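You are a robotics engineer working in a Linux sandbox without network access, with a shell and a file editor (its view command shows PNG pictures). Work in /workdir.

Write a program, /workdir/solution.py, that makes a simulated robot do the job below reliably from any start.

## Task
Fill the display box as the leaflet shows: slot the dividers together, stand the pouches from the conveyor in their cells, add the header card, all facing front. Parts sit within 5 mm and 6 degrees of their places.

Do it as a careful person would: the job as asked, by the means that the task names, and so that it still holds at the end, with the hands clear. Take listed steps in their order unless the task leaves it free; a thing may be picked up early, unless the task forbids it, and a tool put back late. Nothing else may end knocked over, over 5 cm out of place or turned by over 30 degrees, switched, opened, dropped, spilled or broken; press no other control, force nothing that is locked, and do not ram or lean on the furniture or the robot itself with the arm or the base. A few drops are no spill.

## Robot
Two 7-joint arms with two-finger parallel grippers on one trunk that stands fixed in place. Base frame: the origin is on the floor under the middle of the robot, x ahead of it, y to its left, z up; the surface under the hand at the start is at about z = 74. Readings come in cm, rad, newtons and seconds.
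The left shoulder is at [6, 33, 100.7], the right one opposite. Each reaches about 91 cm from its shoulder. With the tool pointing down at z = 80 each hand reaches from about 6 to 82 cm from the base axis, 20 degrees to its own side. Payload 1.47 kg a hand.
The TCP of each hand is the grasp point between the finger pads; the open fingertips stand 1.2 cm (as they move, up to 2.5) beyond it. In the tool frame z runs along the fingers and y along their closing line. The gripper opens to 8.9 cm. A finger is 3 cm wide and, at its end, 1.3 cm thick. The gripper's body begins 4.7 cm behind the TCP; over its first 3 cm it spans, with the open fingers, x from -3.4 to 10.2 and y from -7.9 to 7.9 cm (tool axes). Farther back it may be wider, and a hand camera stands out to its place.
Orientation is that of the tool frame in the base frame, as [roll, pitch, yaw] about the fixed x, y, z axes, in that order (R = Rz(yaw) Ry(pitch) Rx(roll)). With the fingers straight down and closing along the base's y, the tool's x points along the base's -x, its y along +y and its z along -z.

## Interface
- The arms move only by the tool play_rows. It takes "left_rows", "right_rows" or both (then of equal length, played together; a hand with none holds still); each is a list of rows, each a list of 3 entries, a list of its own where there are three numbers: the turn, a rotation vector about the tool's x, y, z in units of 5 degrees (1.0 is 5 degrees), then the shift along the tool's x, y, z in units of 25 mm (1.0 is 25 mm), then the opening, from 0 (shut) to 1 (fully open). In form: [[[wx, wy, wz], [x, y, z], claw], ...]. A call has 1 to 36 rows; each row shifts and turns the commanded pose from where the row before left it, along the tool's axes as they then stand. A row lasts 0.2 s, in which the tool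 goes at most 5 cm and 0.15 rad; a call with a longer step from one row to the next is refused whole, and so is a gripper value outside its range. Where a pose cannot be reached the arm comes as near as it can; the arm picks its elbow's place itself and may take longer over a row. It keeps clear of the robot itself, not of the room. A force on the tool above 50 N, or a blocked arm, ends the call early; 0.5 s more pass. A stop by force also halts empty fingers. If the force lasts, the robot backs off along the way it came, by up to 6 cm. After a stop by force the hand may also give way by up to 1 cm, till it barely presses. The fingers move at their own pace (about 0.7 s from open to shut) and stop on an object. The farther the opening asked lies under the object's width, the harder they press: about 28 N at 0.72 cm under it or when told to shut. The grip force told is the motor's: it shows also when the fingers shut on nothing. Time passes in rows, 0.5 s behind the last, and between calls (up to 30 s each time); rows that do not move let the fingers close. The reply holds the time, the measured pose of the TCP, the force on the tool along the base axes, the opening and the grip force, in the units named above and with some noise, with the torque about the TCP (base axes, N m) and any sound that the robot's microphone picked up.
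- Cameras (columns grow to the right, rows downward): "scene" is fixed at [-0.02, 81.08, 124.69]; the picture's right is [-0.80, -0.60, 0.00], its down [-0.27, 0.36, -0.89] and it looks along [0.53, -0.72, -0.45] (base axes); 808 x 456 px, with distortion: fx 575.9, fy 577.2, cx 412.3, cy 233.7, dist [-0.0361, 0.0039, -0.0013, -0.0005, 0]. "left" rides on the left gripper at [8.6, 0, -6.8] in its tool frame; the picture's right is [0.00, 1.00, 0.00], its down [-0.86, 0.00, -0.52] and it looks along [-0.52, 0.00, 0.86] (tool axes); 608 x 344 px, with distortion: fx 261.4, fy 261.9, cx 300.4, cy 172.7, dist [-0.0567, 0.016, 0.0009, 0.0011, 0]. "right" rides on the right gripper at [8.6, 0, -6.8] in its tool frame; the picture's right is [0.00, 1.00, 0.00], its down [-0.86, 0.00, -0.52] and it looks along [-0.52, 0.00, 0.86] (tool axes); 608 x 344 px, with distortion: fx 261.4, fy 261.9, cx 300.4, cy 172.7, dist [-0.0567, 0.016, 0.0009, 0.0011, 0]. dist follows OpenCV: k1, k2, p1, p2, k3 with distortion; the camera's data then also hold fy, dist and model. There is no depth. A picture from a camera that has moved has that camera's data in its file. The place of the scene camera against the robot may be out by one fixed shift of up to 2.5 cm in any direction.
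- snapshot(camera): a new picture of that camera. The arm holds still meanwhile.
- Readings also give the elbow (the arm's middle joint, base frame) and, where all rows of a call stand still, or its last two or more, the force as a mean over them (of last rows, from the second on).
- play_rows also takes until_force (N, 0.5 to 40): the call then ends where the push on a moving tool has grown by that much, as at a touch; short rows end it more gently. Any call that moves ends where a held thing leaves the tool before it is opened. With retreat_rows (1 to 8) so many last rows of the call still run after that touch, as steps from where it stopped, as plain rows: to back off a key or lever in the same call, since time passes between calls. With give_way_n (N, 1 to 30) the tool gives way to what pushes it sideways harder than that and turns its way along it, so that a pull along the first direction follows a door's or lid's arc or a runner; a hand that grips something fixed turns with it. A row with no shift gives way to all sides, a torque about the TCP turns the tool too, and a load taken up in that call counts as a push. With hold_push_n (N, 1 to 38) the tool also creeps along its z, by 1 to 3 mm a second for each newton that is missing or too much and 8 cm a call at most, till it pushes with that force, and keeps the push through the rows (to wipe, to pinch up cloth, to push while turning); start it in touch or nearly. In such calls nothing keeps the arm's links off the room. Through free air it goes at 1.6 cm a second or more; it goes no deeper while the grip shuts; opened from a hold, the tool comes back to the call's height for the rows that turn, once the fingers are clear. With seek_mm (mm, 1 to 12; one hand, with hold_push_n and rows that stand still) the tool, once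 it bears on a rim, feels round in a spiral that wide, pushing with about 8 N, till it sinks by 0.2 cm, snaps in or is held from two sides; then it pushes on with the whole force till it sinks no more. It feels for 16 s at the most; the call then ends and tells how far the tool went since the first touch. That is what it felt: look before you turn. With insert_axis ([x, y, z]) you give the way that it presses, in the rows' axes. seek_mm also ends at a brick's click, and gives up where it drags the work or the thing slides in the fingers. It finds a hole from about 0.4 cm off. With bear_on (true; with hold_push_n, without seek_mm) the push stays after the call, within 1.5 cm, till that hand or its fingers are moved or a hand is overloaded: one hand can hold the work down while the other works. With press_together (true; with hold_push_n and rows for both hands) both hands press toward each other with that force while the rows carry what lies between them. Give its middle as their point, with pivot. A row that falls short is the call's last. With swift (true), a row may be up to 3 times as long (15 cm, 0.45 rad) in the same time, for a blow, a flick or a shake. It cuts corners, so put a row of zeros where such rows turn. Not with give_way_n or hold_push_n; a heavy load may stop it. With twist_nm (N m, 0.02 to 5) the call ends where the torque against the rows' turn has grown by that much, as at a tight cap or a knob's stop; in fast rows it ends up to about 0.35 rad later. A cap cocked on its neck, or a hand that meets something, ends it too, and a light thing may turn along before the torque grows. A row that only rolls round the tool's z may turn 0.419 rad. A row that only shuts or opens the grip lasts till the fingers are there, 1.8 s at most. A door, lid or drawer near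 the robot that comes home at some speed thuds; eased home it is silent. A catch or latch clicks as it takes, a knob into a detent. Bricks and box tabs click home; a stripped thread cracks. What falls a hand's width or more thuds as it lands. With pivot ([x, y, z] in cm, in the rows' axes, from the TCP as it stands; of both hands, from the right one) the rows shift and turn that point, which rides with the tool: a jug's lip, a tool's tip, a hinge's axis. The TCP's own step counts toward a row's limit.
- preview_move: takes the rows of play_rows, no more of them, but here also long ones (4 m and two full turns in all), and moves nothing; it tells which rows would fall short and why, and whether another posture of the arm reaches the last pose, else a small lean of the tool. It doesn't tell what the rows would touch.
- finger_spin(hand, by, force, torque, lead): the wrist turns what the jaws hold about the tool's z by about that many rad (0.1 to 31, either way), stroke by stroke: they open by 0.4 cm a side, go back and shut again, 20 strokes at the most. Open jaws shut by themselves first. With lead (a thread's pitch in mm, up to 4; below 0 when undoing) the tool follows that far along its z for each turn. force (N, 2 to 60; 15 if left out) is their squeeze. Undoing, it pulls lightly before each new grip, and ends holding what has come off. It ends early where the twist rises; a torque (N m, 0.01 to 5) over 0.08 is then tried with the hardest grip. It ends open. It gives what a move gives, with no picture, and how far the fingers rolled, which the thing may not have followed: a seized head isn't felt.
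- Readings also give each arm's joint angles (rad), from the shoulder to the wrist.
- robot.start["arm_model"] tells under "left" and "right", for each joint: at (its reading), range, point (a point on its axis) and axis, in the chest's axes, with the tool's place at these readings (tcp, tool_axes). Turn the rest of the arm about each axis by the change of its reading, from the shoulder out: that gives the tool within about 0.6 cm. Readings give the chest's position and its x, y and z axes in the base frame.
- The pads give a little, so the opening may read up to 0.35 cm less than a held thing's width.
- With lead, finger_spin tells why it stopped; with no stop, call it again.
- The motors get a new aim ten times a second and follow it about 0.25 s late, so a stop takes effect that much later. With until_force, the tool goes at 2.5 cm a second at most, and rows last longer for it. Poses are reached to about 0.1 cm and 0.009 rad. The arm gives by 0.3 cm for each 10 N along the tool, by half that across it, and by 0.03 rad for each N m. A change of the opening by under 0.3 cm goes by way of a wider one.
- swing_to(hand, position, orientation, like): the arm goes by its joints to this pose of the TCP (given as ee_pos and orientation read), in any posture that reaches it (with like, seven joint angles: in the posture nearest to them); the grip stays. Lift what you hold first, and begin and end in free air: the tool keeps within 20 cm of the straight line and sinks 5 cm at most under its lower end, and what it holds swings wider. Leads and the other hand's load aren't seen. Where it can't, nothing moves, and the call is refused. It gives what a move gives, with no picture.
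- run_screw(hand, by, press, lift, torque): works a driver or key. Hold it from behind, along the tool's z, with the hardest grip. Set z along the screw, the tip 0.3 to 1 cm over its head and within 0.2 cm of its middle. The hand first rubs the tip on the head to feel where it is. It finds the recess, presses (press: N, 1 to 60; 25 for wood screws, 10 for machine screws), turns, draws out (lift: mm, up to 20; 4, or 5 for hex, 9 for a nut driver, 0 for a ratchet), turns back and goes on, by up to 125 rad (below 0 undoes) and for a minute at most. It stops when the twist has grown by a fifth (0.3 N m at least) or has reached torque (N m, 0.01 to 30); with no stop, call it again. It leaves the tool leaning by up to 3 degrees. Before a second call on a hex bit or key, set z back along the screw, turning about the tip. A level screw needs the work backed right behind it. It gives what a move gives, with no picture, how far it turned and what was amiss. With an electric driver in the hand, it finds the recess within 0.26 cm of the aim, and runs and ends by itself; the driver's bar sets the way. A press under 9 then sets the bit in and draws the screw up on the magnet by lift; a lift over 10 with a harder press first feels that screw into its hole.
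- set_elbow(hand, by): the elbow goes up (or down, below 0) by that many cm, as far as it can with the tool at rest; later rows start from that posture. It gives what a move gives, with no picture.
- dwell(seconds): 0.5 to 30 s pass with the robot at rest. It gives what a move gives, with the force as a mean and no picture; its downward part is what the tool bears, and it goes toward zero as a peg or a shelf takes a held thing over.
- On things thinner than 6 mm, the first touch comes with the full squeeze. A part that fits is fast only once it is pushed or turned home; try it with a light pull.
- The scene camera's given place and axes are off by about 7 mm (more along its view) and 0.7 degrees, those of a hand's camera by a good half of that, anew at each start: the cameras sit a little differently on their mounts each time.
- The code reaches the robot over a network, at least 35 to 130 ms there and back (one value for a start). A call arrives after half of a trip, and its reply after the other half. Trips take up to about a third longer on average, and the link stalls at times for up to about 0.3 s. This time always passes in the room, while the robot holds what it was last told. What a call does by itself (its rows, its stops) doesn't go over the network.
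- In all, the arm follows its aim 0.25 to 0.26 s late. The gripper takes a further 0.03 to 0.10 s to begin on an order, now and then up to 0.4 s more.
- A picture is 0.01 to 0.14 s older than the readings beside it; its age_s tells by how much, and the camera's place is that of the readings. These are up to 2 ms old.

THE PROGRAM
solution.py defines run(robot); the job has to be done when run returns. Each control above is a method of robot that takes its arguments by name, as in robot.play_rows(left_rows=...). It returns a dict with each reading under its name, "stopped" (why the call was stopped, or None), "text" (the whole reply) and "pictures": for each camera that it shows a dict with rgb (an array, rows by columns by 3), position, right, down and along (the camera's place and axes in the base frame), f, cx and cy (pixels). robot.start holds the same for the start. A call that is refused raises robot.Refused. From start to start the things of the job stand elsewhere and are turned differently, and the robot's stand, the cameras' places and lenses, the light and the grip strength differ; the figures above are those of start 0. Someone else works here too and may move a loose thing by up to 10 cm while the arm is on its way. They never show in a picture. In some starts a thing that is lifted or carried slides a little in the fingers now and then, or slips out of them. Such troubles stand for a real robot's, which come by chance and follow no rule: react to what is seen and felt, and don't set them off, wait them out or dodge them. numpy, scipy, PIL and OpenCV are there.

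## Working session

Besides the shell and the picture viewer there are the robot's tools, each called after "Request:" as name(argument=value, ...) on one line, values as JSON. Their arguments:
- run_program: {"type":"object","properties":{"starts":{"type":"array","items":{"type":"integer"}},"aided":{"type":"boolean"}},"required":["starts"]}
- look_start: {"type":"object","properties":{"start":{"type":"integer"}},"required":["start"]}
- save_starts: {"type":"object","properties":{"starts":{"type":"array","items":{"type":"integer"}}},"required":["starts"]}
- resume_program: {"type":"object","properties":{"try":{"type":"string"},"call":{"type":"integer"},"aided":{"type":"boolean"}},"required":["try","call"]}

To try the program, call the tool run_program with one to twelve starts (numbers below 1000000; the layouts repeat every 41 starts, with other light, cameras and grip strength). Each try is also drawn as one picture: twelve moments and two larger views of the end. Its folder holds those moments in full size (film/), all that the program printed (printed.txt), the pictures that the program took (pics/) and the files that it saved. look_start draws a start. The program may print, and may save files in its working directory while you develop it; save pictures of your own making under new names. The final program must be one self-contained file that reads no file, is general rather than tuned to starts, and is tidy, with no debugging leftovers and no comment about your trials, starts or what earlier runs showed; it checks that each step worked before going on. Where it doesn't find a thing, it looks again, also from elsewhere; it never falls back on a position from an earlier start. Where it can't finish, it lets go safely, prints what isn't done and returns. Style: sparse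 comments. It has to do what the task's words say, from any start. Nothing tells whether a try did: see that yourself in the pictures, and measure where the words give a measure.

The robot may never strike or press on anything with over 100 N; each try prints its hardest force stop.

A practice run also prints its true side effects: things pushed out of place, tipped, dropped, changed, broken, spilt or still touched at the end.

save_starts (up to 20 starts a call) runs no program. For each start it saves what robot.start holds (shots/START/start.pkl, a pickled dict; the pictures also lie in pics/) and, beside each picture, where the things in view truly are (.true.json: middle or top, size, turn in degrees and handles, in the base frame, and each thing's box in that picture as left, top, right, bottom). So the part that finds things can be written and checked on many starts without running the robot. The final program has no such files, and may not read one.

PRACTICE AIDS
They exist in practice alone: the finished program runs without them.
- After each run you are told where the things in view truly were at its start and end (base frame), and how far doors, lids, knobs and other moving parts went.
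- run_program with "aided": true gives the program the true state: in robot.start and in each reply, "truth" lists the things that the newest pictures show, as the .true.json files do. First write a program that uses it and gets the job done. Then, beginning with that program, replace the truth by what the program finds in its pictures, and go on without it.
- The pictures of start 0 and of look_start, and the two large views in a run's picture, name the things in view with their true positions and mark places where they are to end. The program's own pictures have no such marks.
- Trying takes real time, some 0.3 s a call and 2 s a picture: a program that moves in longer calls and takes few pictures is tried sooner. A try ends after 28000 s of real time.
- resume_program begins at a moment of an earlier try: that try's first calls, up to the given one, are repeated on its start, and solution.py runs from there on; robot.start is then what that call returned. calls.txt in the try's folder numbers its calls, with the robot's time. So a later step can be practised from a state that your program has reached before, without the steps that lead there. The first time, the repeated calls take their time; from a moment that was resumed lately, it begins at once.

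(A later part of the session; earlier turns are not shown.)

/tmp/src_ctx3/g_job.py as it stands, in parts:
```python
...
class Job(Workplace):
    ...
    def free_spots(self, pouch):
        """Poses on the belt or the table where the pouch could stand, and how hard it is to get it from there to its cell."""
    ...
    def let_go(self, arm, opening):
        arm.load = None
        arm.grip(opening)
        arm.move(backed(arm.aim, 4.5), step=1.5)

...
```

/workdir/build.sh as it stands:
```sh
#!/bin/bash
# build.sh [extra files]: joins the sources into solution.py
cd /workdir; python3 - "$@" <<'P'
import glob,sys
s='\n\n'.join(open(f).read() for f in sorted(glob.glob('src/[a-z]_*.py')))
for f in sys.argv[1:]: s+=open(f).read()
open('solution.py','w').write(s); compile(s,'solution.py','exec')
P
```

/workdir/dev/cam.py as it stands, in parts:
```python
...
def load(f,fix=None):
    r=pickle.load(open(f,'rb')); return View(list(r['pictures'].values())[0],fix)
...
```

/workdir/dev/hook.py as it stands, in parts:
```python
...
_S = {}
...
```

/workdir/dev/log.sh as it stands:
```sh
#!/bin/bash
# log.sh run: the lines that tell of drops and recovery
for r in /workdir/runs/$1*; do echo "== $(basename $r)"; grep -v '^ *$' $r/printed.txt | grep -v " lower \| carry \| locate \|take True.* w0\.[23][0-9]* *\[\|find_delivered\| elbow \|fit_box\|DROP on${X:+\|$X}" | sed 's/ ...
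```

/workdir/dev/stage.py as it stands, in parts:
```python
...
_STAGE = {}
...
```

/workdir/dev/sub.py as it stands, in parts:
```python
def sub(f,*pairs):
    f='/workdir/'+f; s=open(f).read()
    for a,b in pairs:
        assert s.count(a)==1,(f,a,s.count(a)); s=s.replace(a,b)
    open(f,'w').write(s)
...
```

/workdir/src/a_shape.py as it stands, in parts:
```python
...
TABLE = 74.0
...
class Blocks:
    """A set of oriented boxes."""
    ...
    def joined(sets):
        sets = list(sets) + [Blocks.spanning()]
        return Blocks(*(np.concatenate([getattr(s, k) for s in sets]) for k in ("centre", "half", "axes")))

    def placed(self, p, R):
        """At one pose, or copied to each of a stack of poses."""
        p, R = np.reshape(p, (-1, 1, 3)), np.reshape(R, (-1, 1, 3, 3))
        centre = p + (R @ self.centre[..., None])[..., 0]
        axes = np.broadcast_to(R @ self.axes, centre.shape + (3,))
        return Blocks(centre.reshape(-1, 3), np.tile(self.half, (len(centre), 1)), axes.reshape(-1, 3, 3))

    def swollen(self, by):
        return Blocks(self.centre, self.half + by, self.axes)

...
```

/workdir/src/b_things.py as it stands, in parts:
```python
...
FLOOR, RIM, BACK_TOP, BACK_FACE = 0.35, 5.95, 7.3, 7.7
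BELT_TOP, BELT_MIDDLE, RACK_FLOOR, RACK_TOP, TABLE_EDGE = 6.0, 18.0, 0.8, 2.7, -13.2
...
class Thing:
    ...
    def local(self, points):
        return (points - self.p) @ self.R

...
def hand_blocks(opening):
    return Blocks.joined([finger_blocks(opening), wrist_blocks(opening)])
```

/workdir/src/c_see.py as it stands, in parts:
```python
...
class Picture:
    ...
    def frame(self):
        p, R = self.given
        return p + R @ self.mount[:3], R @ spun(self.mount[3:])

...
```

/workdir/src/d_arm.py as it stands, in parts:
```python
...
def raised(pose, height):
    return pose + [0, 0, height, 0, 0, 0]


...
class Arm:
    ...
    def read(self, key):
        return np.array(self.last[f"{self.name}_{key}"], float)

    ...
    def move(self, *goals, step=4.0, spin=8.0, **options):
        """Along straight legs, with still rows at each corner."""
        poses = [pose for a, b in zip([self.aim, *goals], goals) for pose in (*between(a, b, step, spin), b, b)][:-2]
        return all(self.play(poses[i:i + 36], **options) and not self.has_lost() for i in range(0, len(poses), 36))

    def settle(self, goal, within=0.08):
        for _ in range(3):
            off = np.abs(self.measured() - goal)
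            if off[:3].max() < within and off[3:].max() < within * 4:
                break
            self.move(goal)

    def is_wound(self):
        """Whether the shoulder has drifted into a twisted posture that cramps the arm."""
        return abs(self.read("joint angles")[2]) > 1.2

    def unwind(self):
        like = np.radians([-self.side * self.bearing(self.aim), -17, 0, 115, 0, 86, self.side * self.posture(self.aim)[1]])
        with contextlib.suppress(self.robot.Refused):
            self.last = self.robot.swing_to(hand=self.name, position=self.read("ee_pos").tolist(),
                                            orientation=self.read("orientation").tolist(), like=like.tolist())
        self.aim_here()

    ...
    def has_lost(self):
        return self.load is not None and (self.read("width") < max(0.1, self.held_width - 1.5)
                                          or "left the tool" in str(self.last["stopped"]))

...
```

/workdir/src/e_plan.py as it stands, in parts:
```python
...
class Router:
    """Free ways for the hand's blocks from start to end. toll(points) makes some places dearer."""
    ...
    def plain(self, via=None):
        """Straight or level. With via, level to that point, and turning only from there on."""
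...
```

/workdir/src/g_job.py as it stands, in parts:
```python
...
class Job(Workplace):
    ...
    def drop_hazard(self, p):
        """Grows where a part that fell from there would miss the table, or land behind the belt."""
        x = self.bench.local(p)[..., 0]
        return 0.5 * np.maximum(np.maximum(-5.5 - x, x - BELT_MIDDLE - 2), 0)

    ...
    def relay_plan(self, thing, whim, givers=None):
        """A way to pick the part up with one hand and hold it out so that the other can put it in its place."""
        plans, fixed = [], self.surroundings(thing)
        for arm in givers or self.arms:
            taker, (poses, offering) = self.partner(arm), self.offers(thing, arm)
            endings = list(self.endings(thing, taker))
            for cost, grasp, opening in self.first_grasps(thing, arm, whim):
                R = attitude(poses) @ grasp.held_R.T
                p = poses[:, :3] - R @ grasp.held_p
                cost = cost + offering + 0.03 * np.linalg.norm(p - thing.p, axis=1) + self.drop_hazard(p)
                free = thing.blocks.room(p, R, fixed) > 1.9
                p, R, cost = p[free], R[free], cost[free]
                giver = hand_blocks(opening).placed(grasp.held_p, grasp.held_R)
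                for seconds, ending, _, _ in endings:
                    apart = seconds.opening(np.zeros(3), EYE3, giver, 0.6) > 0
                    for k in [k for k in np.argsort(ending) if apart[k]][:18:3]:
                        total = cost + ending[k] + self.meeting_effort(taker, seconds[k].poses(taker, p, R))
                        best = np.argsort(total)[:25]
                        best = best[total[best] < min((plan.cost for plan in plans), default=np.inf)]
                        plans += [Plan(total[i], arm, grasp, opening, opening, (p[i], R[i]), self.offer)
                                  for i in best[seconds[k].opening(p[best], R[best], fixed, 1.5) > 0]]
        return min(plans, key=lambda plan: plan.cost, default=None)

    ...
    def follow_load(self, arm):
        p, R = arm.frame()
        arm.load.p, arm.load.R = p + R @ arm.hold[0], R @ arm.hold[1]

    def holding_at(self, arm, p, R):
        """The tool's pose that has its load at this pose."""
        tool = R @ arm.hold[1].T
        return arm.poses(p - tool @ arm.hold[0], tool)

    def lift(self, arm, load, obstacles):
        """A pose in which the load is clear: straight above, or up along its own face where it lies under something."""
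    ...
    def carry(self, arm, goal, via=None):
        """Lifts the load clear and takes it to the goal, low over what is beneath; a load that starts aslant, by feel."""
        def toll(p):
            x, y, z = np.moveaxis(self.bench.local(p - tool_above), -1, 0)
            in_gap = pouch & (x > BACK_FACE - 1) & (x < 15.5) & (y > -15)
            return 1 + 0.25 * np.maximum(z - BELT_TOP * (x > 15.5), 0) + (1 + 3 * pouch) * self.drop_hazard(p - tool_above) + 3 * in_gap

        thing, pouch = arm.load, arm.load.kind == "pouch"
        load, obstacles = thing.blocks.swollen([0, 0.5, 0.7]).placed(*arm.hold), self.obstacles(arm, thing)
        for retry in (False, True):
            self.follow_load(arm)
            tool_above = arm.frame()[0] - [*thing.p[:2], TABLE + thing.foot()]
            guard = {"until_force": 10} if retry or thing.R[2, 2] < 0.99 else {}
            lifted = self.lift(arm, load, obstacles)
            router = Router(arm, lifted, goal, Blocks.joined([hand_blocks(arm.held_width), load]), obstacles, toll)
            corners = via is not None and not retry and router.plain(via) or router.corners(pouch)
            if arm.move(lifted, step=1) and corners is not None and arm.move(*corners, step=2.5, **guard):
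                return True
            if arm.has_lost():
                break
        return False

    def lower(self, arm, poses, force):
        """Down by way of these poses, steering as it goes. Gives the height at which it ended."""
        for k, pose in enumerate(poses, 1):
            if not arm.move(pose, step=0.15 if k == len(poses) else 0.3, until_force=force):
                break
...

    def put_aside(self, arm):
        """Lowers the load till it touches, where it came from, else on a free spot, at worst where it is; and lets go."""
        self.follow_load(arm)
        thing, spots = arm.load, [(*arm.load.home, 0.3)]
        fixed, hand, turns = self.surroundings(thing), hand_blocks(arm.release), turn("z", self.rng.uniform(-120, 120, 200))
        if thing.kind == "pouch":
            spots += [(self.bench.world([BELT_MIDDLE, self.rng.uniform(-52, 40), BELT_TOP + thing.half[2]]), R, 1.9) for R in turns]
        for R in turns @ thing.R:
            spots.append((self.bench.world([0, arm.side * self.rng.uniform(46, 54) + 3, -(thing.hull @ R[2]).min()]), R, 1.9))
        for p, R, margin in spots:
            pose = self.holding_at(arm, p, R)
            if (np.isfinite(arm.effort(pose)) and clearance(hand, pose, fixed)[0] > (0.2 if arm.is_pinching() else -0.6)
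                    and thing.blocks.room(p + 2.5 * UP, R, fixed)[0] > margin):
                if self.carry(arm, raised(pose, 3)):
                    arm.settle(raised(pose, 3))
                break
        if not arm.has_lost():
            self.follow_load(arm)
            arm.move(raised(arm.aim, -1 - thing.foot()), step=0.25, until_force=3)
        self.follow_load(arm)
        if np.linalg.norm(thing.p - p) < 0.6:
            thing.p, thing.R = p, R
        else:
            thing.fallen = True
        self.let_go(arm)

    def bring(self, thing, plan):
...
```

```bash
cd /workdir; python3 - <<'P'
from PIL import Image
a=Image.open('runs/051_start2204/film/08_274s.png'); b=Image.open('runs/051_start2204/film/09_333s.png')
print(a.size)
im=Image.new('RGB',(a.width*2,a.height)); im.paste(a,(0,0)); im.paste(b,(a.width,0)); im.save('/tmp/v.png')
import pickle
s=pickle.load(open('shots/2204/start.pkl','rb'))
print(s['arm_model']['left'])
P
cat src/b_things.py | grep -n "def hand_blocks" -B22 -A14
```

```text
(640, 400)
{'at': [0.69551, -0.1871, -0.22619, 2.12965, -0.04485, 1.19485, -2.6515], 'range': [[-3.05433, 3.05433], [-2.02458, 2.05949], [-3.05433, 3.05433], [-0.05236, 3.15905], [-3.05433, 3.05433], [-1.65806, 3.10669], [-3.05433, 3.05433]], 'point': [[6.0, 33.0, 0.0], [6.0, 33.0, 0.0], [1.82, 36.49, 28.79], [6.43, 34.18, 29.74], [37.21, 18.16, 24.37], [37.21, 18.16, 24.37], [43.92, 14.58, 14.67]], 'axis': [[0.0, 0.0, -1.0], [0.6408, 0.7677, 0.0], [0.1428, -0.1192, -0.9825], [0.4554, 0.8893, -0.0417], [-0.8208, 0.4375, 0.3672], [0.4704, 0.8825, 0.0], [0.0001, 0.0, 1.0]], 'slides': [False, False, False, False, False, False, False], 'tcp': [43.92, 14.58, -0.31], 'tool_axes': [[-1.0, -0.0004, 0.0001], [-0.0004, 1.0, 0.0], [-0.0001, 0.0, -1.0]]}
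149-    sheet = Blocks.spanning((-0.8, 2, -22, 22, -16.5, 17)).placed([40.4, -5, 22.3], turn("y", 36))
150-    stand = Blocks.spanning((29.6, 34, -28, 18.5, 7, 9.8), *[(29.6, 50, y - 1.2, y + 1.2, 0, 10) for y in (-27.2, 17.5)])
151-    panel = Blocks.spanning((-7.2, -7.1, -12.8, 12.8, 0, RIM - 0.3))
152-    return [Thing("bench", bench), Thing("leaflet", Blocks.joined([sheet, stand]), COLOURS), Thing("front panel", panel, FLAVOURS)]
153-
154-
155-def finger_tip(opening):
156-    """How far the fingertips stand beyond the TCP."""
157-    return 2.5 - 1.3 * (opening / FULL_OPEN) ** 2.5
158-
159-
160-def finger_blocks(opening):
161-    y, tip = opening / 2, finger_tip(opening)
162-    return Blocks.spanning(*[span for s in (-1, 1) for span in ((-1.5, 1.5, s * y, s * (y + 1.3), tip - 4.2, tip),
163-                                                                (-1.9, 1.9, s * y, s * (y + 2.8), -4.7, tip - 3.8))])
164-
165-
166-def wrist_blocks(opening):
167-    wide = max(5.1, opening / 2 + 3.45)
168-    return Blocks.spanning((-3.4, 3.4, -wide, wide, -8, -4.7), (-5.6, 5.6, -5.1, 5.1, -30, -8), (3.4, 10.6, -2.6, 2.6, -11, -4.9))
169-
170-
171:def hand_blocks(opening):
172-    return Blocks.joined([finger_blocks(opening), wrist_blocks(opening)])
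```

View /tmp/v.png

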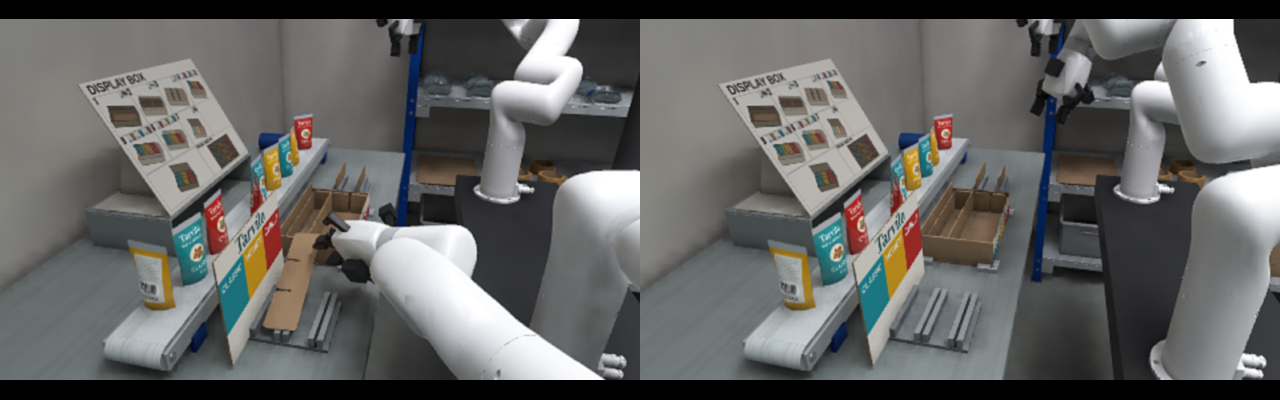

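```bash
cd /workdir; cp -r src old/src_051; python3 - <<'P'
exec(open('/workdir/dev/sub.py').read())
sub('src/g_job.py',
('''        def toll(p):
            x, y, z = np.moveaxis(self.bench.local(p - tool_above), -1, 0)
            in_gap = pouch & (x > BACK_FACE - 1) & (x < 15.5) & (y > -15)
            return 1 + 0.25 * np.maximum(z - BELT_TOP * (x > 15.5), 0) + (1 + 3 * pouch) * self.drop_hazard(p - tool_above) + 3 * in_gap

        thing, pouch = arm.load, arm.load.kind == "pouch"
        load, obstacles = thing.blocks.swollen([0, 0.5, 0.7]).placed(*arm.hold), self.obstacles(arm, thing)
        for retry in (False, True):
            self.follow_load(arm)
            tool_above = arm.frame()[0] - [*thing.p[:2], TABLE + thing.foot()]
            guard = {"until_force": 10} if retry or thing.R[2, 2] < 0.99 else {}
            lifted = self.lift(arm, load, obstacles)
            router = Router(arm, lifted, goal, Blocks.joined([hand_blocks(arm.held_width), load]), obstacles, toll)
            corners = via is not None and not retry and router.plain(via) or router.corners(pouch)
            if arm.move(lifted, step=1) and corners is not None and arm.move(*corners, step=2.5, **guard):
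                return True
            if arm.has_lost():
                break
        return False
''',
'''        def toll(p):
            foot = p - arm.frame()[0] + [*thing.p[:2], TABLE + thing.foot()]
            x, y, z = np.moveaxis(self.bench.local(foot), -1, 0)
            in_gap = pouch & (x > BACK_FACE - 1) & (x < 15.5) & (y > -15)
            return 1 + 0.25 * np.maximum(z - BELT_TOP * (x > 15.5), 0) + (1 + 3 * pouch) * self.drop_hazard(foot) + 3 * in_gap

        def go(to, retry=True):
            if arm.has_lost():
                return False
            self.follow_load(arm)
            guard = {"until_force": 10} if retry or thing.R[2, 2] < 0.99 else {}
            lifted = self.lift(arm, load, obstacles)
            router = Router(arm, lifted, to, Blocks.joined([hand_blocks(arm.held_width), load]), obstacles, toll)
            corners = via is not None and not retry and router.plain(via) or router.corners(pouch)
            return arm.move(lifted, step=1) and corners is not None and arm.move(*corners, step=2.5, **guard)

        thing, pouch = arm.load, arm.load.kind == "pouch"
        load, obstacles = thing.blocks.swollen([0, 0.5, 0.7]).placed(*arm.hold), self.obstacles(arm, thing)
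        if go(goal, False):
            return True
        if arm.is_wound() and go(arm.rest):
            arm.unwind()
        return go(goal)
'''),
('''    def put_aside(self, arm):
        """Lowers the load till it touches, where it came from, else on a free spot, at worst where it is; and lets go."""
        self.follow_load(arm)
        thing, spots = arm.load, [(*arm.load.home, 0.3)]
''','''    def free_spots(self, arm):
        """Poses in which the arm could set its load down: first where it came from, then in the open."""
        thing, spots = arm.load, [(*arm.load.home, 0.3)]
'''),
('''                if self.carry(arm, raised(pose, 3)):
                    arm.settle(raised(pose, 3))
                break
        if not arm.has_lost():
            self.follow_load(arm)
            arm.move(raised(arm.aim, -1 - thing.foot()), step=0.25, until_force=3)
        self.follow_load(arm)
        if np.linalg.norm(thing.p - p) < 0.6:
            thing.p, thing.R = p, R
        else:
            thing.fallen = True
        self.let_go(arm)
''','''                yield p, R

    def put_aside(self, arm):
        """Lowers the load till it touches, on a free spot or at worst where it is, and lets go."""
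        self.follow_load(arm)
        thing, spot = arm.load, arm.load.home
        for spot in list(itertools.islice(self.free_spots(arm), 3)):
            over = raised(self.holding_at(arm, *spot), 3)
            if self.carry(arm, over):
                arm.settle(over)
                break
        if not arm.has_lost():
            self.follow_load(arm)
            arm.move(raised(arm.aim, -1 - thing.foot()), step=0.25, until_force=3)
        self.follow_load(arm)
        if np.linalg.norm(thing.p - spot[0]) < 0.6:
            thing.p, thing.R = spot
        else:
            thing.fallen = True
        self.let_go(arm)
'''),
('''cost = cost + offering + 0.03 * np.linalg.norm(p - thing.p, axis=1) + self.drop_hazard(p)''',
 '''cost = cost + offering + 0.06 * np.linalg.norm(p - thing.p, axis=1) + self.drop_hazard(p)'''))
P
grep -n "def foot" -A4 src/b_things.py; cat dev/t35.py; cat dev/stage.py | head -70
```

```text
46:    def foot(self):
47-        """The height of the lowest point over the table."""
48-        return self.world(self.hull)[:, 2].min() - TABLE
49-
50-
# t35.py k "[(x,y,z,yaw,roll),...]": plans for a divider that lies there, with k parts done
exec(open('/workdir/dev/clean.py').read())
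T=Try(sys.argv[3] if len(sys.argv)>3 else '042_start3008'); j=T.j; t=T.upto(int(sys.argv[1]))
for x,y,z,a,r in eval(sys.argv[2]):
    t.R=turn('z',a)@turn('y',r); t.p=j.box.world(np.array([x,y,z])); t.pushes=[]; print('CASE',x,y,z,a,r,'room %.1f'%t.core.room(t.p,t.R,j.surroundings(t))[0]); plan_on(j,t,3)


# ---- practice only: put a part down somewhere awkward, as if it had slipped ----
_STARTS = {0: [40.3, 22.7, 108.1, 37.5, -11.4, 107.4], 1: [42.8, 34.1, 101.1, 50.1, -2.6, 108.3], 2: [41.3, 20.8, 108.1, 44.5, -12.6, 102.1], 3: [46.8, 37.2, 109.3, 38.8, -5.1, 109.1], 4: [34.8, 18.0, 110.2, 37.6, -10.8, 106.8], 5: [41.7, 20.0, 105.5, 41.7, -20.0, 102.0], 6: [38.3, 26.0, 106.7, 45.0, -10.7, 105.0], 7: [38.7, 30.8, 105.7, 45.1, -10.5, 104.3], 8: [43.5, 15.7, 103.5, 34.1, -19.2, 111.0], 9: [42.6, 18.1, 104.6, 42.1, -19.3, 102.9], 10: [38.0, 9.5, 107.4, 41.6, -20.3, 104.0], 11: [44.0, 14.2, 100.2, 35.1, -60.5, 110.4], 12: [40.2, 23.0, 108.1, 42.7, -17.8, 106.1], 13: [42.5, 18.4, 103.9, 32.9, -62.7, 111.3], 14: [39.1, 24.7, 107.3, 44.7, -12.1, 103.1], 15: [45.5, 34.5, 105.8, 44.5, -12.8, 100.6], 16: [42.9, 17.4, 101.0, 39.5, -24.0, 105.8], 17: [42.4, 18.4, 100.8, 41.0, -21.5, 105.3], 18: [36.3, 28.7, 111.6, 37.3, -11.8, 111.1], 19: [41.2, 21.0, 104.5, 34.7, -18.2, 110.1], 20: [38.0, 26.4, 110.9, 38.0, -9.4, 108.2], 21: [43.7, 23.5, 110.1, 42.1, -19.2, 106.6], 22: [42.6, 32.2, 101.6, 46.1, -4.1, 110.2], 23: [40.9, 21.6, 104.6, 43.0, -17.3, 107.1], 24: [36.9, 13.1, 108.9, 42.7, -17.8, 108.0], 25: [40.2, 23.0, 106.4, 44.6, -12.5, 101.8], 26: [40.4, 22.6, 103.9, 43.1, -16.8, 106.9], 27: [36.3, 14.6, 111.6, 42.9, -17.3, 100.6], 28: [40.0, 23.2, 108.0, 44.8, -11.8, 103.2], 29: [38.2, 8.8, 111.5, 41.8, -19.9, 104.5], 30: [46.6, 64.8, 101.1, 41.5, -20.4, 107.2], 31: [35.1, 60.5, 100.8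, 41.1, -21.2, 109.2], 32: [40.7, 22.1, 105.9, 37.9, -9.9, 108.2], 33: [38.5, 25.8, 110.8, 37.4, -11.5, 109.6], 34: [42.4, 18.6, 101.5, 41.1, -21.3, 104.2], 35: [35.0, 60.6, 103.7, 41.8, -19.9, 106.5], 36: [43.9, 30.4, 102.2, 38.1, -8.9, 108.0], 37: [35.8, 15.8, 111.2, 42.0, -19.5, 101.7], 38: [36.8, 13.4, 108.3, 41.1, -21.3, 102.6], 39: [39.3, 24.4, 106.9, 45.6, -8.0, 102.0], 40: [35.8, 15.9, 108.7, 42.4, -18.6, 107.6]}
_STAGE = {}
_G = dict(todo=None, order=None)
_assign = Job.assign
def _assign2(j):
    order = _assign(j); s = j.robot.start; here = np.r_[s['left_ee_pos'], s['right_ee_pos']]
    n = min(_STARTS, key=lambda k: np.abs(here - _STARTS[k]).sum()); plan = _STAGE[n]; _log('START', n)
    _G['todo'] = {id(order[k]): v for k, v in plan.items() if v}
    return [order[k] for k in plan]
Job.assign = _assign2
_carry = Job.carry
def _carry2(j, arm, goal, *via):
    spec = _G['todo'].pop(id(arm.load), None); t = arm.load
    if spec is None: return _carry(j, arm, goal, *via)
    x, y, foot, yaw, lean = spec; best = None
    for flip in (0, 180):
        R = j.box.R @ turn('z', yaw + flip) @ turn('y', lean * (-1 if flip else 1)); low = t.hull[np.argsort(t.hull @ R[2])[:2]].mean(0) * [0, 0, 1]
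        p = j.box.world(np.array([x, y, foot])) - R @ low; pose = j.holding_at(arm, p, R); c = arm.strain(pose) + 3 * bool(flip) * (t.kind in ('pouch', 'header card'))
        if best is None or c < best[0]: best = c, pose
    r = _carry(j, arm, raised(best[1], 2)) and arm.move(best[1], step=1); j.follow_load(arm); _log('STAGED', r, spec)
    arm.load = None; arm.grip(3.5); arm.move(backed(arm.aim, 4.5), step=2); arm.grip(0); arm.load = t
    return False
Job.carry = _carry2
_fit = Job.fit
def _fit2(j, t):
    try: _fit(j, t); _log('FITTED', _cmp(t))
    except Stuck as e:
        _log('STUCK', e, _cmp(t))
        for a in j.arms:
            if a.load: j.put_aside(a)
Job.fit = _fit2
_beginnings = Job.beginnings
def _beginnings2(j, t, arm, *a):
    cost, coming = _beginnings(j, t, arm, *a); spec = _G['todo'].get(id(t))
    return cost + (20 if spec and arm.side * (spec[1] + j.box.p[1]) < 0 else 0), coming
Job.beginnings = _beginnings2
```

```bash
cd /workdir; ls dev/; cat dev/cfg.py dev/cfg0.py; grep -h "_STAGE" dev/*.py /tmp/*.py runs/04[3-9]*/solution.py 2>/dev/null | grep "update\|^_STAGE *= *{.*:" | sort -u | cut -c1-900; cat dev/quick.py; N=14 dev/log.sh 049_start2202; python3 dev/t35.py 2 "[(0,-17,0.2,90,90),(0,-16.5,0.2,80,90),(2,-17.5,0.2,100,90),(9.9,-3,0.2,0,90)]"
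```

```text
aided.py
aided2.py
ba0.py
base.py
boxdrift.py
brief.sh
cam.py
cases.pkl
cfg.py
cfg0.py
clean.py
colhist.py
colstat.py
data.py
dbg.py
drops.sh
est.py
feet.py
fitdims.py
fitpouch.py
fitpouch2.py
hook.py
inject.py
joint.py
lib.py
log.sh
m_motion.py
mk.sh
mkcases.py
mkstate.py
mock.py
mont.py
moved.py
o0.txt
o1.py
o1.txt
ortho.py
part.sh
quick.py
replan.py
res.sh
resume.py
show.py
slides.py
stage.py
sub.py
t1.py
t10.py
t11.py
t12.py
t13.py
t14.py
t15.py
t16.py
t17.py
t18.py
t19.py
t2.py
t20.py
t21.py
t22.py
t23.py
t24.py
t25.py
t3.py
t30.py
t31.py
t32.py
t33.py
t34.py
t35.py
t4.py
t5.py
t6.py
t7.py
t8.py
t9.py
tomo.py
v.png
x1.py
_CFG.update(chance=.85, only=[0,1,2,3], salt=12, times=(2.0, 6.3), kinds='ls'); _S['limit'] = 600; _S['shoves'] = 1
_S['limit'] = 900; _S['shoves'] = 1
import resource
_survey = Job.survey
def _survey2(j):
    _survey(j); _log('peak MB', resource.getrusage(resource.RUSAGE_SELF).ru_maxrss // 1024, 'pid', __import__('os').getpid(), __import__('os').uname().nodename)
Job.survey = _survey2
_work = Job.work
_fit0 = Job.fit
def _fit1(j, t):
    _fit0(j, t)
    if _S.get('upto') is not None and sum(u.done for u in j.cards + j.pouches) >= _S['upto']: raise Stuck('enough')
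Job.fit = _fit1

# ---- practice only: skip the survey's search ----
_SEEN = []
_note = _Spy.note
def _note2(s, r):
    _note(s, r)
    for u in s.truth:
        if not any(v['name'] == u['name'] and np.linalg.norm(np.subtract(u['centre'], v['centre'])) < 2 for v in _SEEN): _SEEN.append(u)
_Spy.note = _note2
def _found(j, t, P):
    best = .45, None, None
    for u in _SEEN:
        if _NAMES[t.kind] in u['name'] and not any(np.linalg.norm(o.p - u['centre']) < 2 for o in j.others(t)):
            t.p, t.R = np.array(u['centre'], float), turn('z', u['yaw'] + 90)
            t.p[2] = TABLE + j.level_under(t) + t.half[2]
            s = agreement(t, P, j.others(t))[1] if t.kind == 'pouch' else 1
            if s > best[0]: best = s, t.p, t.R
    t.p, t.R = best[1], EYE3 if best[2] is None else best[2]
Workplace.find_delivered = _found
== 049_start2202
p65 pin_down True short [8.2 -17.1 0.8] y6 t102 ERR [-0.06 -0.05 0.03] dy-180 T103
p65 relay_plan None
p65 shove True short [8.2 -17.1 0.8] y6 t102 ERR [-0.06 -0.05 0.03] dy-180 T103
p67 pin_down True short [8.1 -17.1 0.8] y-174 t103 ERR [-0.14 -0.04 0.03] dy0 T103
p67 relay_plan None
p67 stroke True None at [8.33 -19.77 2.44] [97. 0. 0.] want [8.38 -19.79 2.44] F [-1.4 -1.3 2.9]
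p67 shove True short [7.9 -15.6 0.8] y-174 t103 ERR [-0.01 -0.05 -0.17] dy0 T108
p69 pin_down True short [7.9 -15.7 0.9] y7 t109 ERR [-0.02 -0.07 -0.08] dy-179 T108
p69 relay_plan None
p69 shove False short [7.9 -15.7 0.9] y7 t109 ERR [-0.02 -0.07 -0.08] dy-179 T108
p69 STUCK a short divider can't be reached short [7.9 -15.7 0.9] y7 t109 ERR [-0.02 -0.07 -0.08] dy-179 T108
Stopped: a short divider can't be reached
Not in place: short divider, short divider, header card, teal pouch, teal pouch, teal pouch, yellow pouch, yellow pouch, yellow pouch, red pouch, red pouch, red pouch
p69 END cpu 275
CASE 0 -17 0.2 90 90 room -0.1
  plan None
  grasps [0, 0]
   drag -2.4 left [  0.  -17.    2.9] [90.  0. -0.] [-9.5  0. ] -> [ -9.5 -17.    0.2] y0 t90 n[ 0.  0. -1.] 16s
   push -1.0 right [  8.7 -17.    2.5] [90.  0. -0.] [-10.2   0. ] -> [ -9.5  -17.01   0.2 ] y0 t90 n[ 0.  0. -1.] 16s
   drag 1.2 left [  0.  -17.    2.9] [90.  0. -0.] [-7.5  0. ] -> [ -7.5 -17.    0.2] y0 t90 n[ 0.  0. -1.] 16s
  plan ('offer', 7.0, 'left', np.float64(5.5), array([  0., -30.,  -0.]), array([-0.79,  6.2 , -0.  ]))
CASE 0 -16.5 0.2 80 90 room -0.4
  plan None
  grasps [0, 0]
CASE 2 -17.5 0.2 100 90 room -0.4
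  plan None
  grasps [0, 0]
CASE 9.9 -3 0.2 0 90 room -0.4
  plan None
  grasps [0, 0]
```

```bash
cd /workdir; cat > /tmp/stcfg.py <<'E'
_STAGE.update({1: {0: None, 2: (0, -14.2, .3, 90, -30)}, 2: {0: None, 2: (5, -14.2, .3, 90, -30)}, 3: {0: None, 1: (-1.5, 24, 4.8, 0, 30)},
 4: {0: None, 2: (7, -22, .3, 0, 30)}, 5: {0: None, 1: (-1.2, 28, 4.8, 0, 30)}})
_S['limit'] = 420; _S['shoves'] = 1
E
./build.sh dev/hook.py dev/quick.py dev/stage.py /tmp/stcfg.py
```

```text
(no output)
```

Request:
run_program(starts=[1,2,3,4,5], aided=true)

```text
start 1: the program ran to its end; ended at 437 s after 168 calls; force stops 0; side effects: none; picture: runs/052_start1/film.png
truly, at the start (base frame, cm): long divider strip middle [36.5, 45.5, 77.5], turned -90.0 degrees; short divider strip middle [39.0, -12.0, 77.6], turned -90.0 degrees; long divider strip middle [42.0, 45.5, 77.5], turned -90.0 degrees; short divider strip middle [45.0, -12.0, 77.6], turned -90.0 degrees; header card middle [47.9, 45.5, 83.8], turned -90.0 degrees; mini pouch middle [59.5, 54.6, 85.5], turned -100.0 degrees; mini pouch middle [59.5, 43.0, 85.5], turned -95.0 degrees; mini pouch middle [59.4, 31.8, 85.5], turned -83.0 degrees; mini pouch middle [58.1, 23.2, 85.5], turned 180.0 degrees; mini pouch middle [60.0, 13.6, 85.5], turned -89.0 degrees; mini pouch middle [59.8, 2.5, 85.5], turned -92.0 degrees; mini pouch middle [59.5, -6.5, 85.5], turned -94.0 degrees; mini pouch middle [60.1, -21.3, 85.5], turned 126.0 degrees; mini pouch middle [60.5, -34.7, 85.5], turned 60.0 degrees; display box middle [42.4, 15.0, 77.7], turned -90.0 degrees; display leaflet middle [82.4, 10.0, 96.3], turned -90.0 degrees
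truly, at the end (base frame, cm): long divider strip middle [44.4, 15.2, 77.1], turned -90.0 degrees; short divider strip middle [42.0, 19.2, 77.1], turned 0.0 degrees; long divider strip middle [42.0, 45.5, 77.5], turned -90.0 degrees; short divider strip middle [45.0, -12.2, 77.6], turned -90.0 degrees; header card middle [47.9, 45.5, 83.8], turned -90.0 degrees; mini pouch middle [59.5, 54.6, 85.5], turned -100.0 degrees; mini pouch middle [59.5, 43.0, 85.5], turned -95.0 degrees; mini pouch middle [59.4, 31.8, 85.5], turned -83.0 degrees; mini pouch middle [58.1, 23.2, 85.5], turned 180.0 degrees; mini pouch middle [60.0, 13.6, 85.5], turned -89.0 degrees; mini pouch middle [59.8, 2.5, 85.5], turned -92.0 degrees; mini pouch middle [59.5, -6.5, 85.5], turned -94.0 degrees; mini pouch middle [60.1, -21.3, 85.5], turned 126.0 degrees; mini pouch middle [60.5, -34.7, 85.5], turned 60.0 degrees; nut pouch middle [18.8, -87.5, 92.8], turned -87.0 degrees

start 2: the program ran to its end; ended at 677 s after 219 calls; force stops 0; side effects: none; picture: runs/052_start2/film.png
truly, at the start (base frame, cm): long divider strip middle [41.5, 35.5, 77.5], turned -90.0 degrees; short divider strip middle [44.0, -22.0, 77.6], turned -90.0 degrees; long divider strip middle [47.0, 35.5, 77.5], turned -90.0 degrees; short divider strip middle [50.0, -22.0, 77.6], turned -90.0 degrees; header card middle [52.9, 35.5, 83.8], turned -90.0 degrees; mini pouch middle [64.9, 45.3, 85.5], turned -94.0 degrees; mini pouch middle [64.6, 33.7, 85.5], turned -96.0 degrees; mini pouch middle [65.2, 24.5, 85.5], turned -85.0 degrees; mini pouch middle [64.7, 12.8, 85.5], turned -99.0 degrees; mini pouch middle [65.6, 2.7, 85.5], turned -91.0 degrees; mini pouch middle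 [65.0, -6.5, 85.5], turned -97.0 degrees; mini pouch middle [64.7, -18.9, 85.5], turned -95.0 degrees; mini pouch middle [66.6, -28.2, 85.5], turned 84.0 degrees; mini pouch middle [67.9, -36.5, 85.5], turned 174.0 degrees; display box middle [47.4, 5.0, 77.7], turned -90.0 degrees; display leaflet middle [86.8, 0.7, 96.3], turned -91.0 degrees
truly, at the end (base frame, cm): long divider strip middle [49.3, 5.1, 77.1], turned -90.0 degrees; short divider strip middle [47.0, 9.0, 77.2], turned 0.0 degrees; long divider strip middle [47.0, 35.5, 77.5], turned -90.0 degrees; short divider strip middle [50.0, -22.0, 77.6], turned -90.0 degrees; header card middle [52.9, 35.5, 83.8], turned -90.0 degrees; mini pouch middle [64.9, 45.3, 85.5], turned -94.0 degrees; mini pouch middle [64.6, 33.7, 85.5], turned -96.0 degrees; mini pouch middle [65.2, 24.5, 85.5], turned -85.0 degrees; mini pouch middle [64.7, 12.8, 85.5], turned -99.0 degrees; mini pouch middle [65.6, 2.7, 85.5], turned -91.0 degrees; mini pouch middle [65.0, -6.5, 85.5], turned -97.0 degrees; mini pouch middle [64.7, -18.9, 85.5], turned -95.0 degrees; mini pouch middle [66.6, -28.2, 85.5], turned 84.0 degrees; mini pouch middle [67.9, -36.5, 85.5], turned 174.0 degrees

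start 3: the program ran to its end; ended at 287 s after 126 calls; force stops 0; side effects: none; picture: runs/052_start3/film.png
truly, at the start (base frame, cm): long divider strip middle [46.5, 45.5, 77.5], turned -90.0 degrees; short divider strip middle [49.0, -12.0, 77.6], turned -90.0 degrees; long divider strip middle [52.0, 45.5, 77.5], turned -90.0 degrees; short divider strip middle [55.0, -12.0, 77.6], turned -90.0 degrees; header card middle [57.9, 45.5, 83.8], turned -90.0 degrees; mini pouch middle [70.4, 53.5, 85.5], turned -102.0 degrees; mini pouch middle [69.9, 44.2, 85.5], turned -97.0 degrees; mini pouch middle [69.4, 34.8, 85.5], turned -81.0 degrees; mini pouch middle [69.9, 24.7, 85.5], turned -88.0 degrees; mini pouch middle [69.1, 14.3, 85.5], turned 108.0 degrees; mini pouch middle [68.6, 2.5, 85.5], turned -77.0 degrees; mini pouch middle [70.0, -6.5, 85.5], turned -90.0 degrees; mini pouch middle [69.7, -15.5, 85.5], turned -84.0 degrees; mini pouch middle [71.1, -33.0, 85.5], turned -81.0 degrees; display box middle [52.4, 15.0, 77.7], turned -90.0 degrees
truly, at the end (base frame, cm): long divider strip middle [54.3, 14.9, 77.1], turned -90.0 degrees; short divider strip middle [49.0, -12.0, 77.6], turned -90.0 degrees; long divider strip middle [49.6, 15.0, 77.1], turned -90.0 degrees; short divider strip middle [55.0, -12.0, 77.6], turned -90.0 degrees; header card middle [58.1, 45.4, 83.8], turned -90.0 degrees; mini pouch middle [70.4, 53.5, 85.5], turned -102.0 degrees; mini pouch middle [69.9, 44.2, 85.5], turned -97.0 degrees; mini pouch middle [69.4, 34.8, 85.5], turned -81.0 degrees; mini pouch middle [69.9, 24.7, 85.5], turned -88.0 degrees; mini pouch middle [69.1, 14.3, 85.5], turned 108.0 degrees; mini pouch middle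 [68.6, 2.5, 85.5], turned -77.0 degrees; mini pouch middle [70.0, -6.5, 85.5], turned -90.0 degrees; mini pouch middle [69.7, -15.5, 85.5], turned -84.0 degrees; mini pouch middle [71.1, -33.0, 85.5], turned -81.0 degrees; nut pouch middle [28.8, -87.5, 92.8], turned -87.0 degrees; nut pouch middle [10.8, -87.5, 92.8], turned -93.0 degrees

start 4: the program ran to its end; ended at 678 s after 236 calls; force stops 1, the hardest at 56 N; side effects: none; picture: runs/052_start4/film.png
truly, at the start (base frame, cm): long divider strip middle [41.5, 40.5, 77.5], turned -90.0 degrees; short divider strip middle [44.0, -17.0, 77.6], turned -90.0 degrees; long divider strip middle [47.0, 40.5, 77.5], turned -90.0 degrees; short divider strip middle [50.0, -17.0, 77.6], turned -90.0 degrees; header card middle [52.9, 40.5, 83.8], turned -90.0 degrees; mini pouch middle [65.4, 47.3, 85.5], turned -100.0 degrees; mini pouch middle [65.0, 38.5, 85.5], turned -91.0 degrees; mini pouch middle [65.0, 28.5, 85.5], turned -84.0 degrees; mini pouch middle [65.0, 17.5, 85.5], turned -93.0 degrees; mini pouch middle [65.0, 8.5, 85.5], turned -87.0 degrees; mini pouch middle [64.8, -1.4, 85.5], turned -101.0 degrees; mini pouch middle [66.2, -11.8, 85.5], turned -90.0 degrees; mini pouch middle [66.1, -22.0, 85.5], turned -150.0 degrees; mini pouch middle [66.1, -36.4, 85.5], turned -64.0 degrees; display box middle [47.4, 10.0, 77.7], turned -90.0 degrees
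truly, at the end (base frame, cm): long divider strip middle [49.4, 9.9, 77.1], turned -90.0 degrees; short divider strip middle [47.1, 13.9, 77.1], turned 0.0 degrees; long divider strip middle [47.0, 40.5, 77.5], turned -90.0 degrees; short divider strip middle [50.0, -17.0, 77.6], turned -90.0 degrees; header card middle [52.9, 40.5, 83.8], turned -90.0 degrees; mini pouch middle [65.4, 47.3, 85.5], turned -100.0 degrees; mini pouch middle [65.0, 38.5, 85.5], turned -91.0 degrees; mini pouch middle [65.0, 28.5, 85.5], turned -84.0 degrees; mini pouch middle [65.0, 17.5, 85.5], turned -93.0 degrees; mini pouch middle [65.0, 8.5, 85.5], turned -87.0 degrees; mini pouch middle [64.8, -1.4, 85.5], turned -101.0 degrees; mini pouch middle [66.0, -11.8, 85.5], turned -91.0 degrees; mini pouch middle [66.1, -22.0, 85.5], turned -150.0 degrees; mini pouch middle [66.1, -36.4, 85.5], turned -64.0 degrees; nut pouch middle [23.8, -92.5, 92.8], turned -87.0 degrees

start 5: the program ran to its end; ended at 368 s after 167 calls; force stops 0; side effects: none; picture: runs/052_start5/film.png
truly, at the start (base frame, cm): long divider strip middle [41.5, 30.5, 77.5], turned -90.0 degrees; short divider strip middle [44.0, -27.0, 77.6], turned -90.0 degrees; long divider strip middle [47.0, 30.5, 77.5], turned -90.0 degrees; short divider strip middle [50.0, -27.0, 77.6], turned -90.0 degrees; header card middle [52.9, 30.5, 83.8], turned -90.0 degrees; mini pouch middle [64.1, 41.7, 85.5], turned 57.0 degrees; mini pouch middle [64.7, 31.9, 85.5], turned -96.0 degrees; mini pouch middle [65.2, 18.4, 85.5], turned -88.0 degrees; mini pouch middle [66.2, 8.3, 85.5], turned -30.0 degrees; mini pouch middle [65.3, -1.9, 85.5], turned -90.0 degrees; mini pouch middle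 [65.3, -11.3, 85.5], turned -99.0 degrees; mini pouch middle [64.0, -22.3, 85.5], turned -126.0 degrees; mini pouch middle [65.0, -31.5, 85.5], turned -83.0 degrees; mini pouch middle [64.2, -41.1, 85.5], turned 103.0 degrees; display box middle [47.4, 0.0, 77.7], turned -90.0 degrees
truly, at the end (base frame, cm): long divider strip middle [49.5, 0.1, 77.1], turned -90.0 degrees; short divider strip middle [44.0, -27.0, 77.6], turned -90.0 degrees; long divider strip middle [44.9, 0.2, 77.1], turned 90.0 degrees; short divider strip middle [50.0, -27.0, 77.6], turned -90.0 degrees; header card middle [53.1, 30.2, 83.8], turned -90.0 degrees; mini pouch middle [64.1, 41.7, 85.5], turned 57.0 degrees; mini pouch middle [64.7, 31.9, 85.5], turned -96.0 degrees; mini pouch middle [65.2, 18.4, 85.5], turned -88.0 degrees; mini pouch middle [66.2, 8.3, 85.5], turned -30.0 degrees; mini pouch middle [65.3, -1.9, 85.5], turned -90.0 degrees; mini pouch middle [65.3, -11.3, 85.5], turned -99.0 degrees; mini pouch middle [64.0, -22.3, 85.5], turned -126.0 degrees; mini pouch middle [65.0, -31.5, 85.5], turned -83.0 degrees; mini pouch middle [64.2, -41.1, 85.5], turned 103.0 degrees
```

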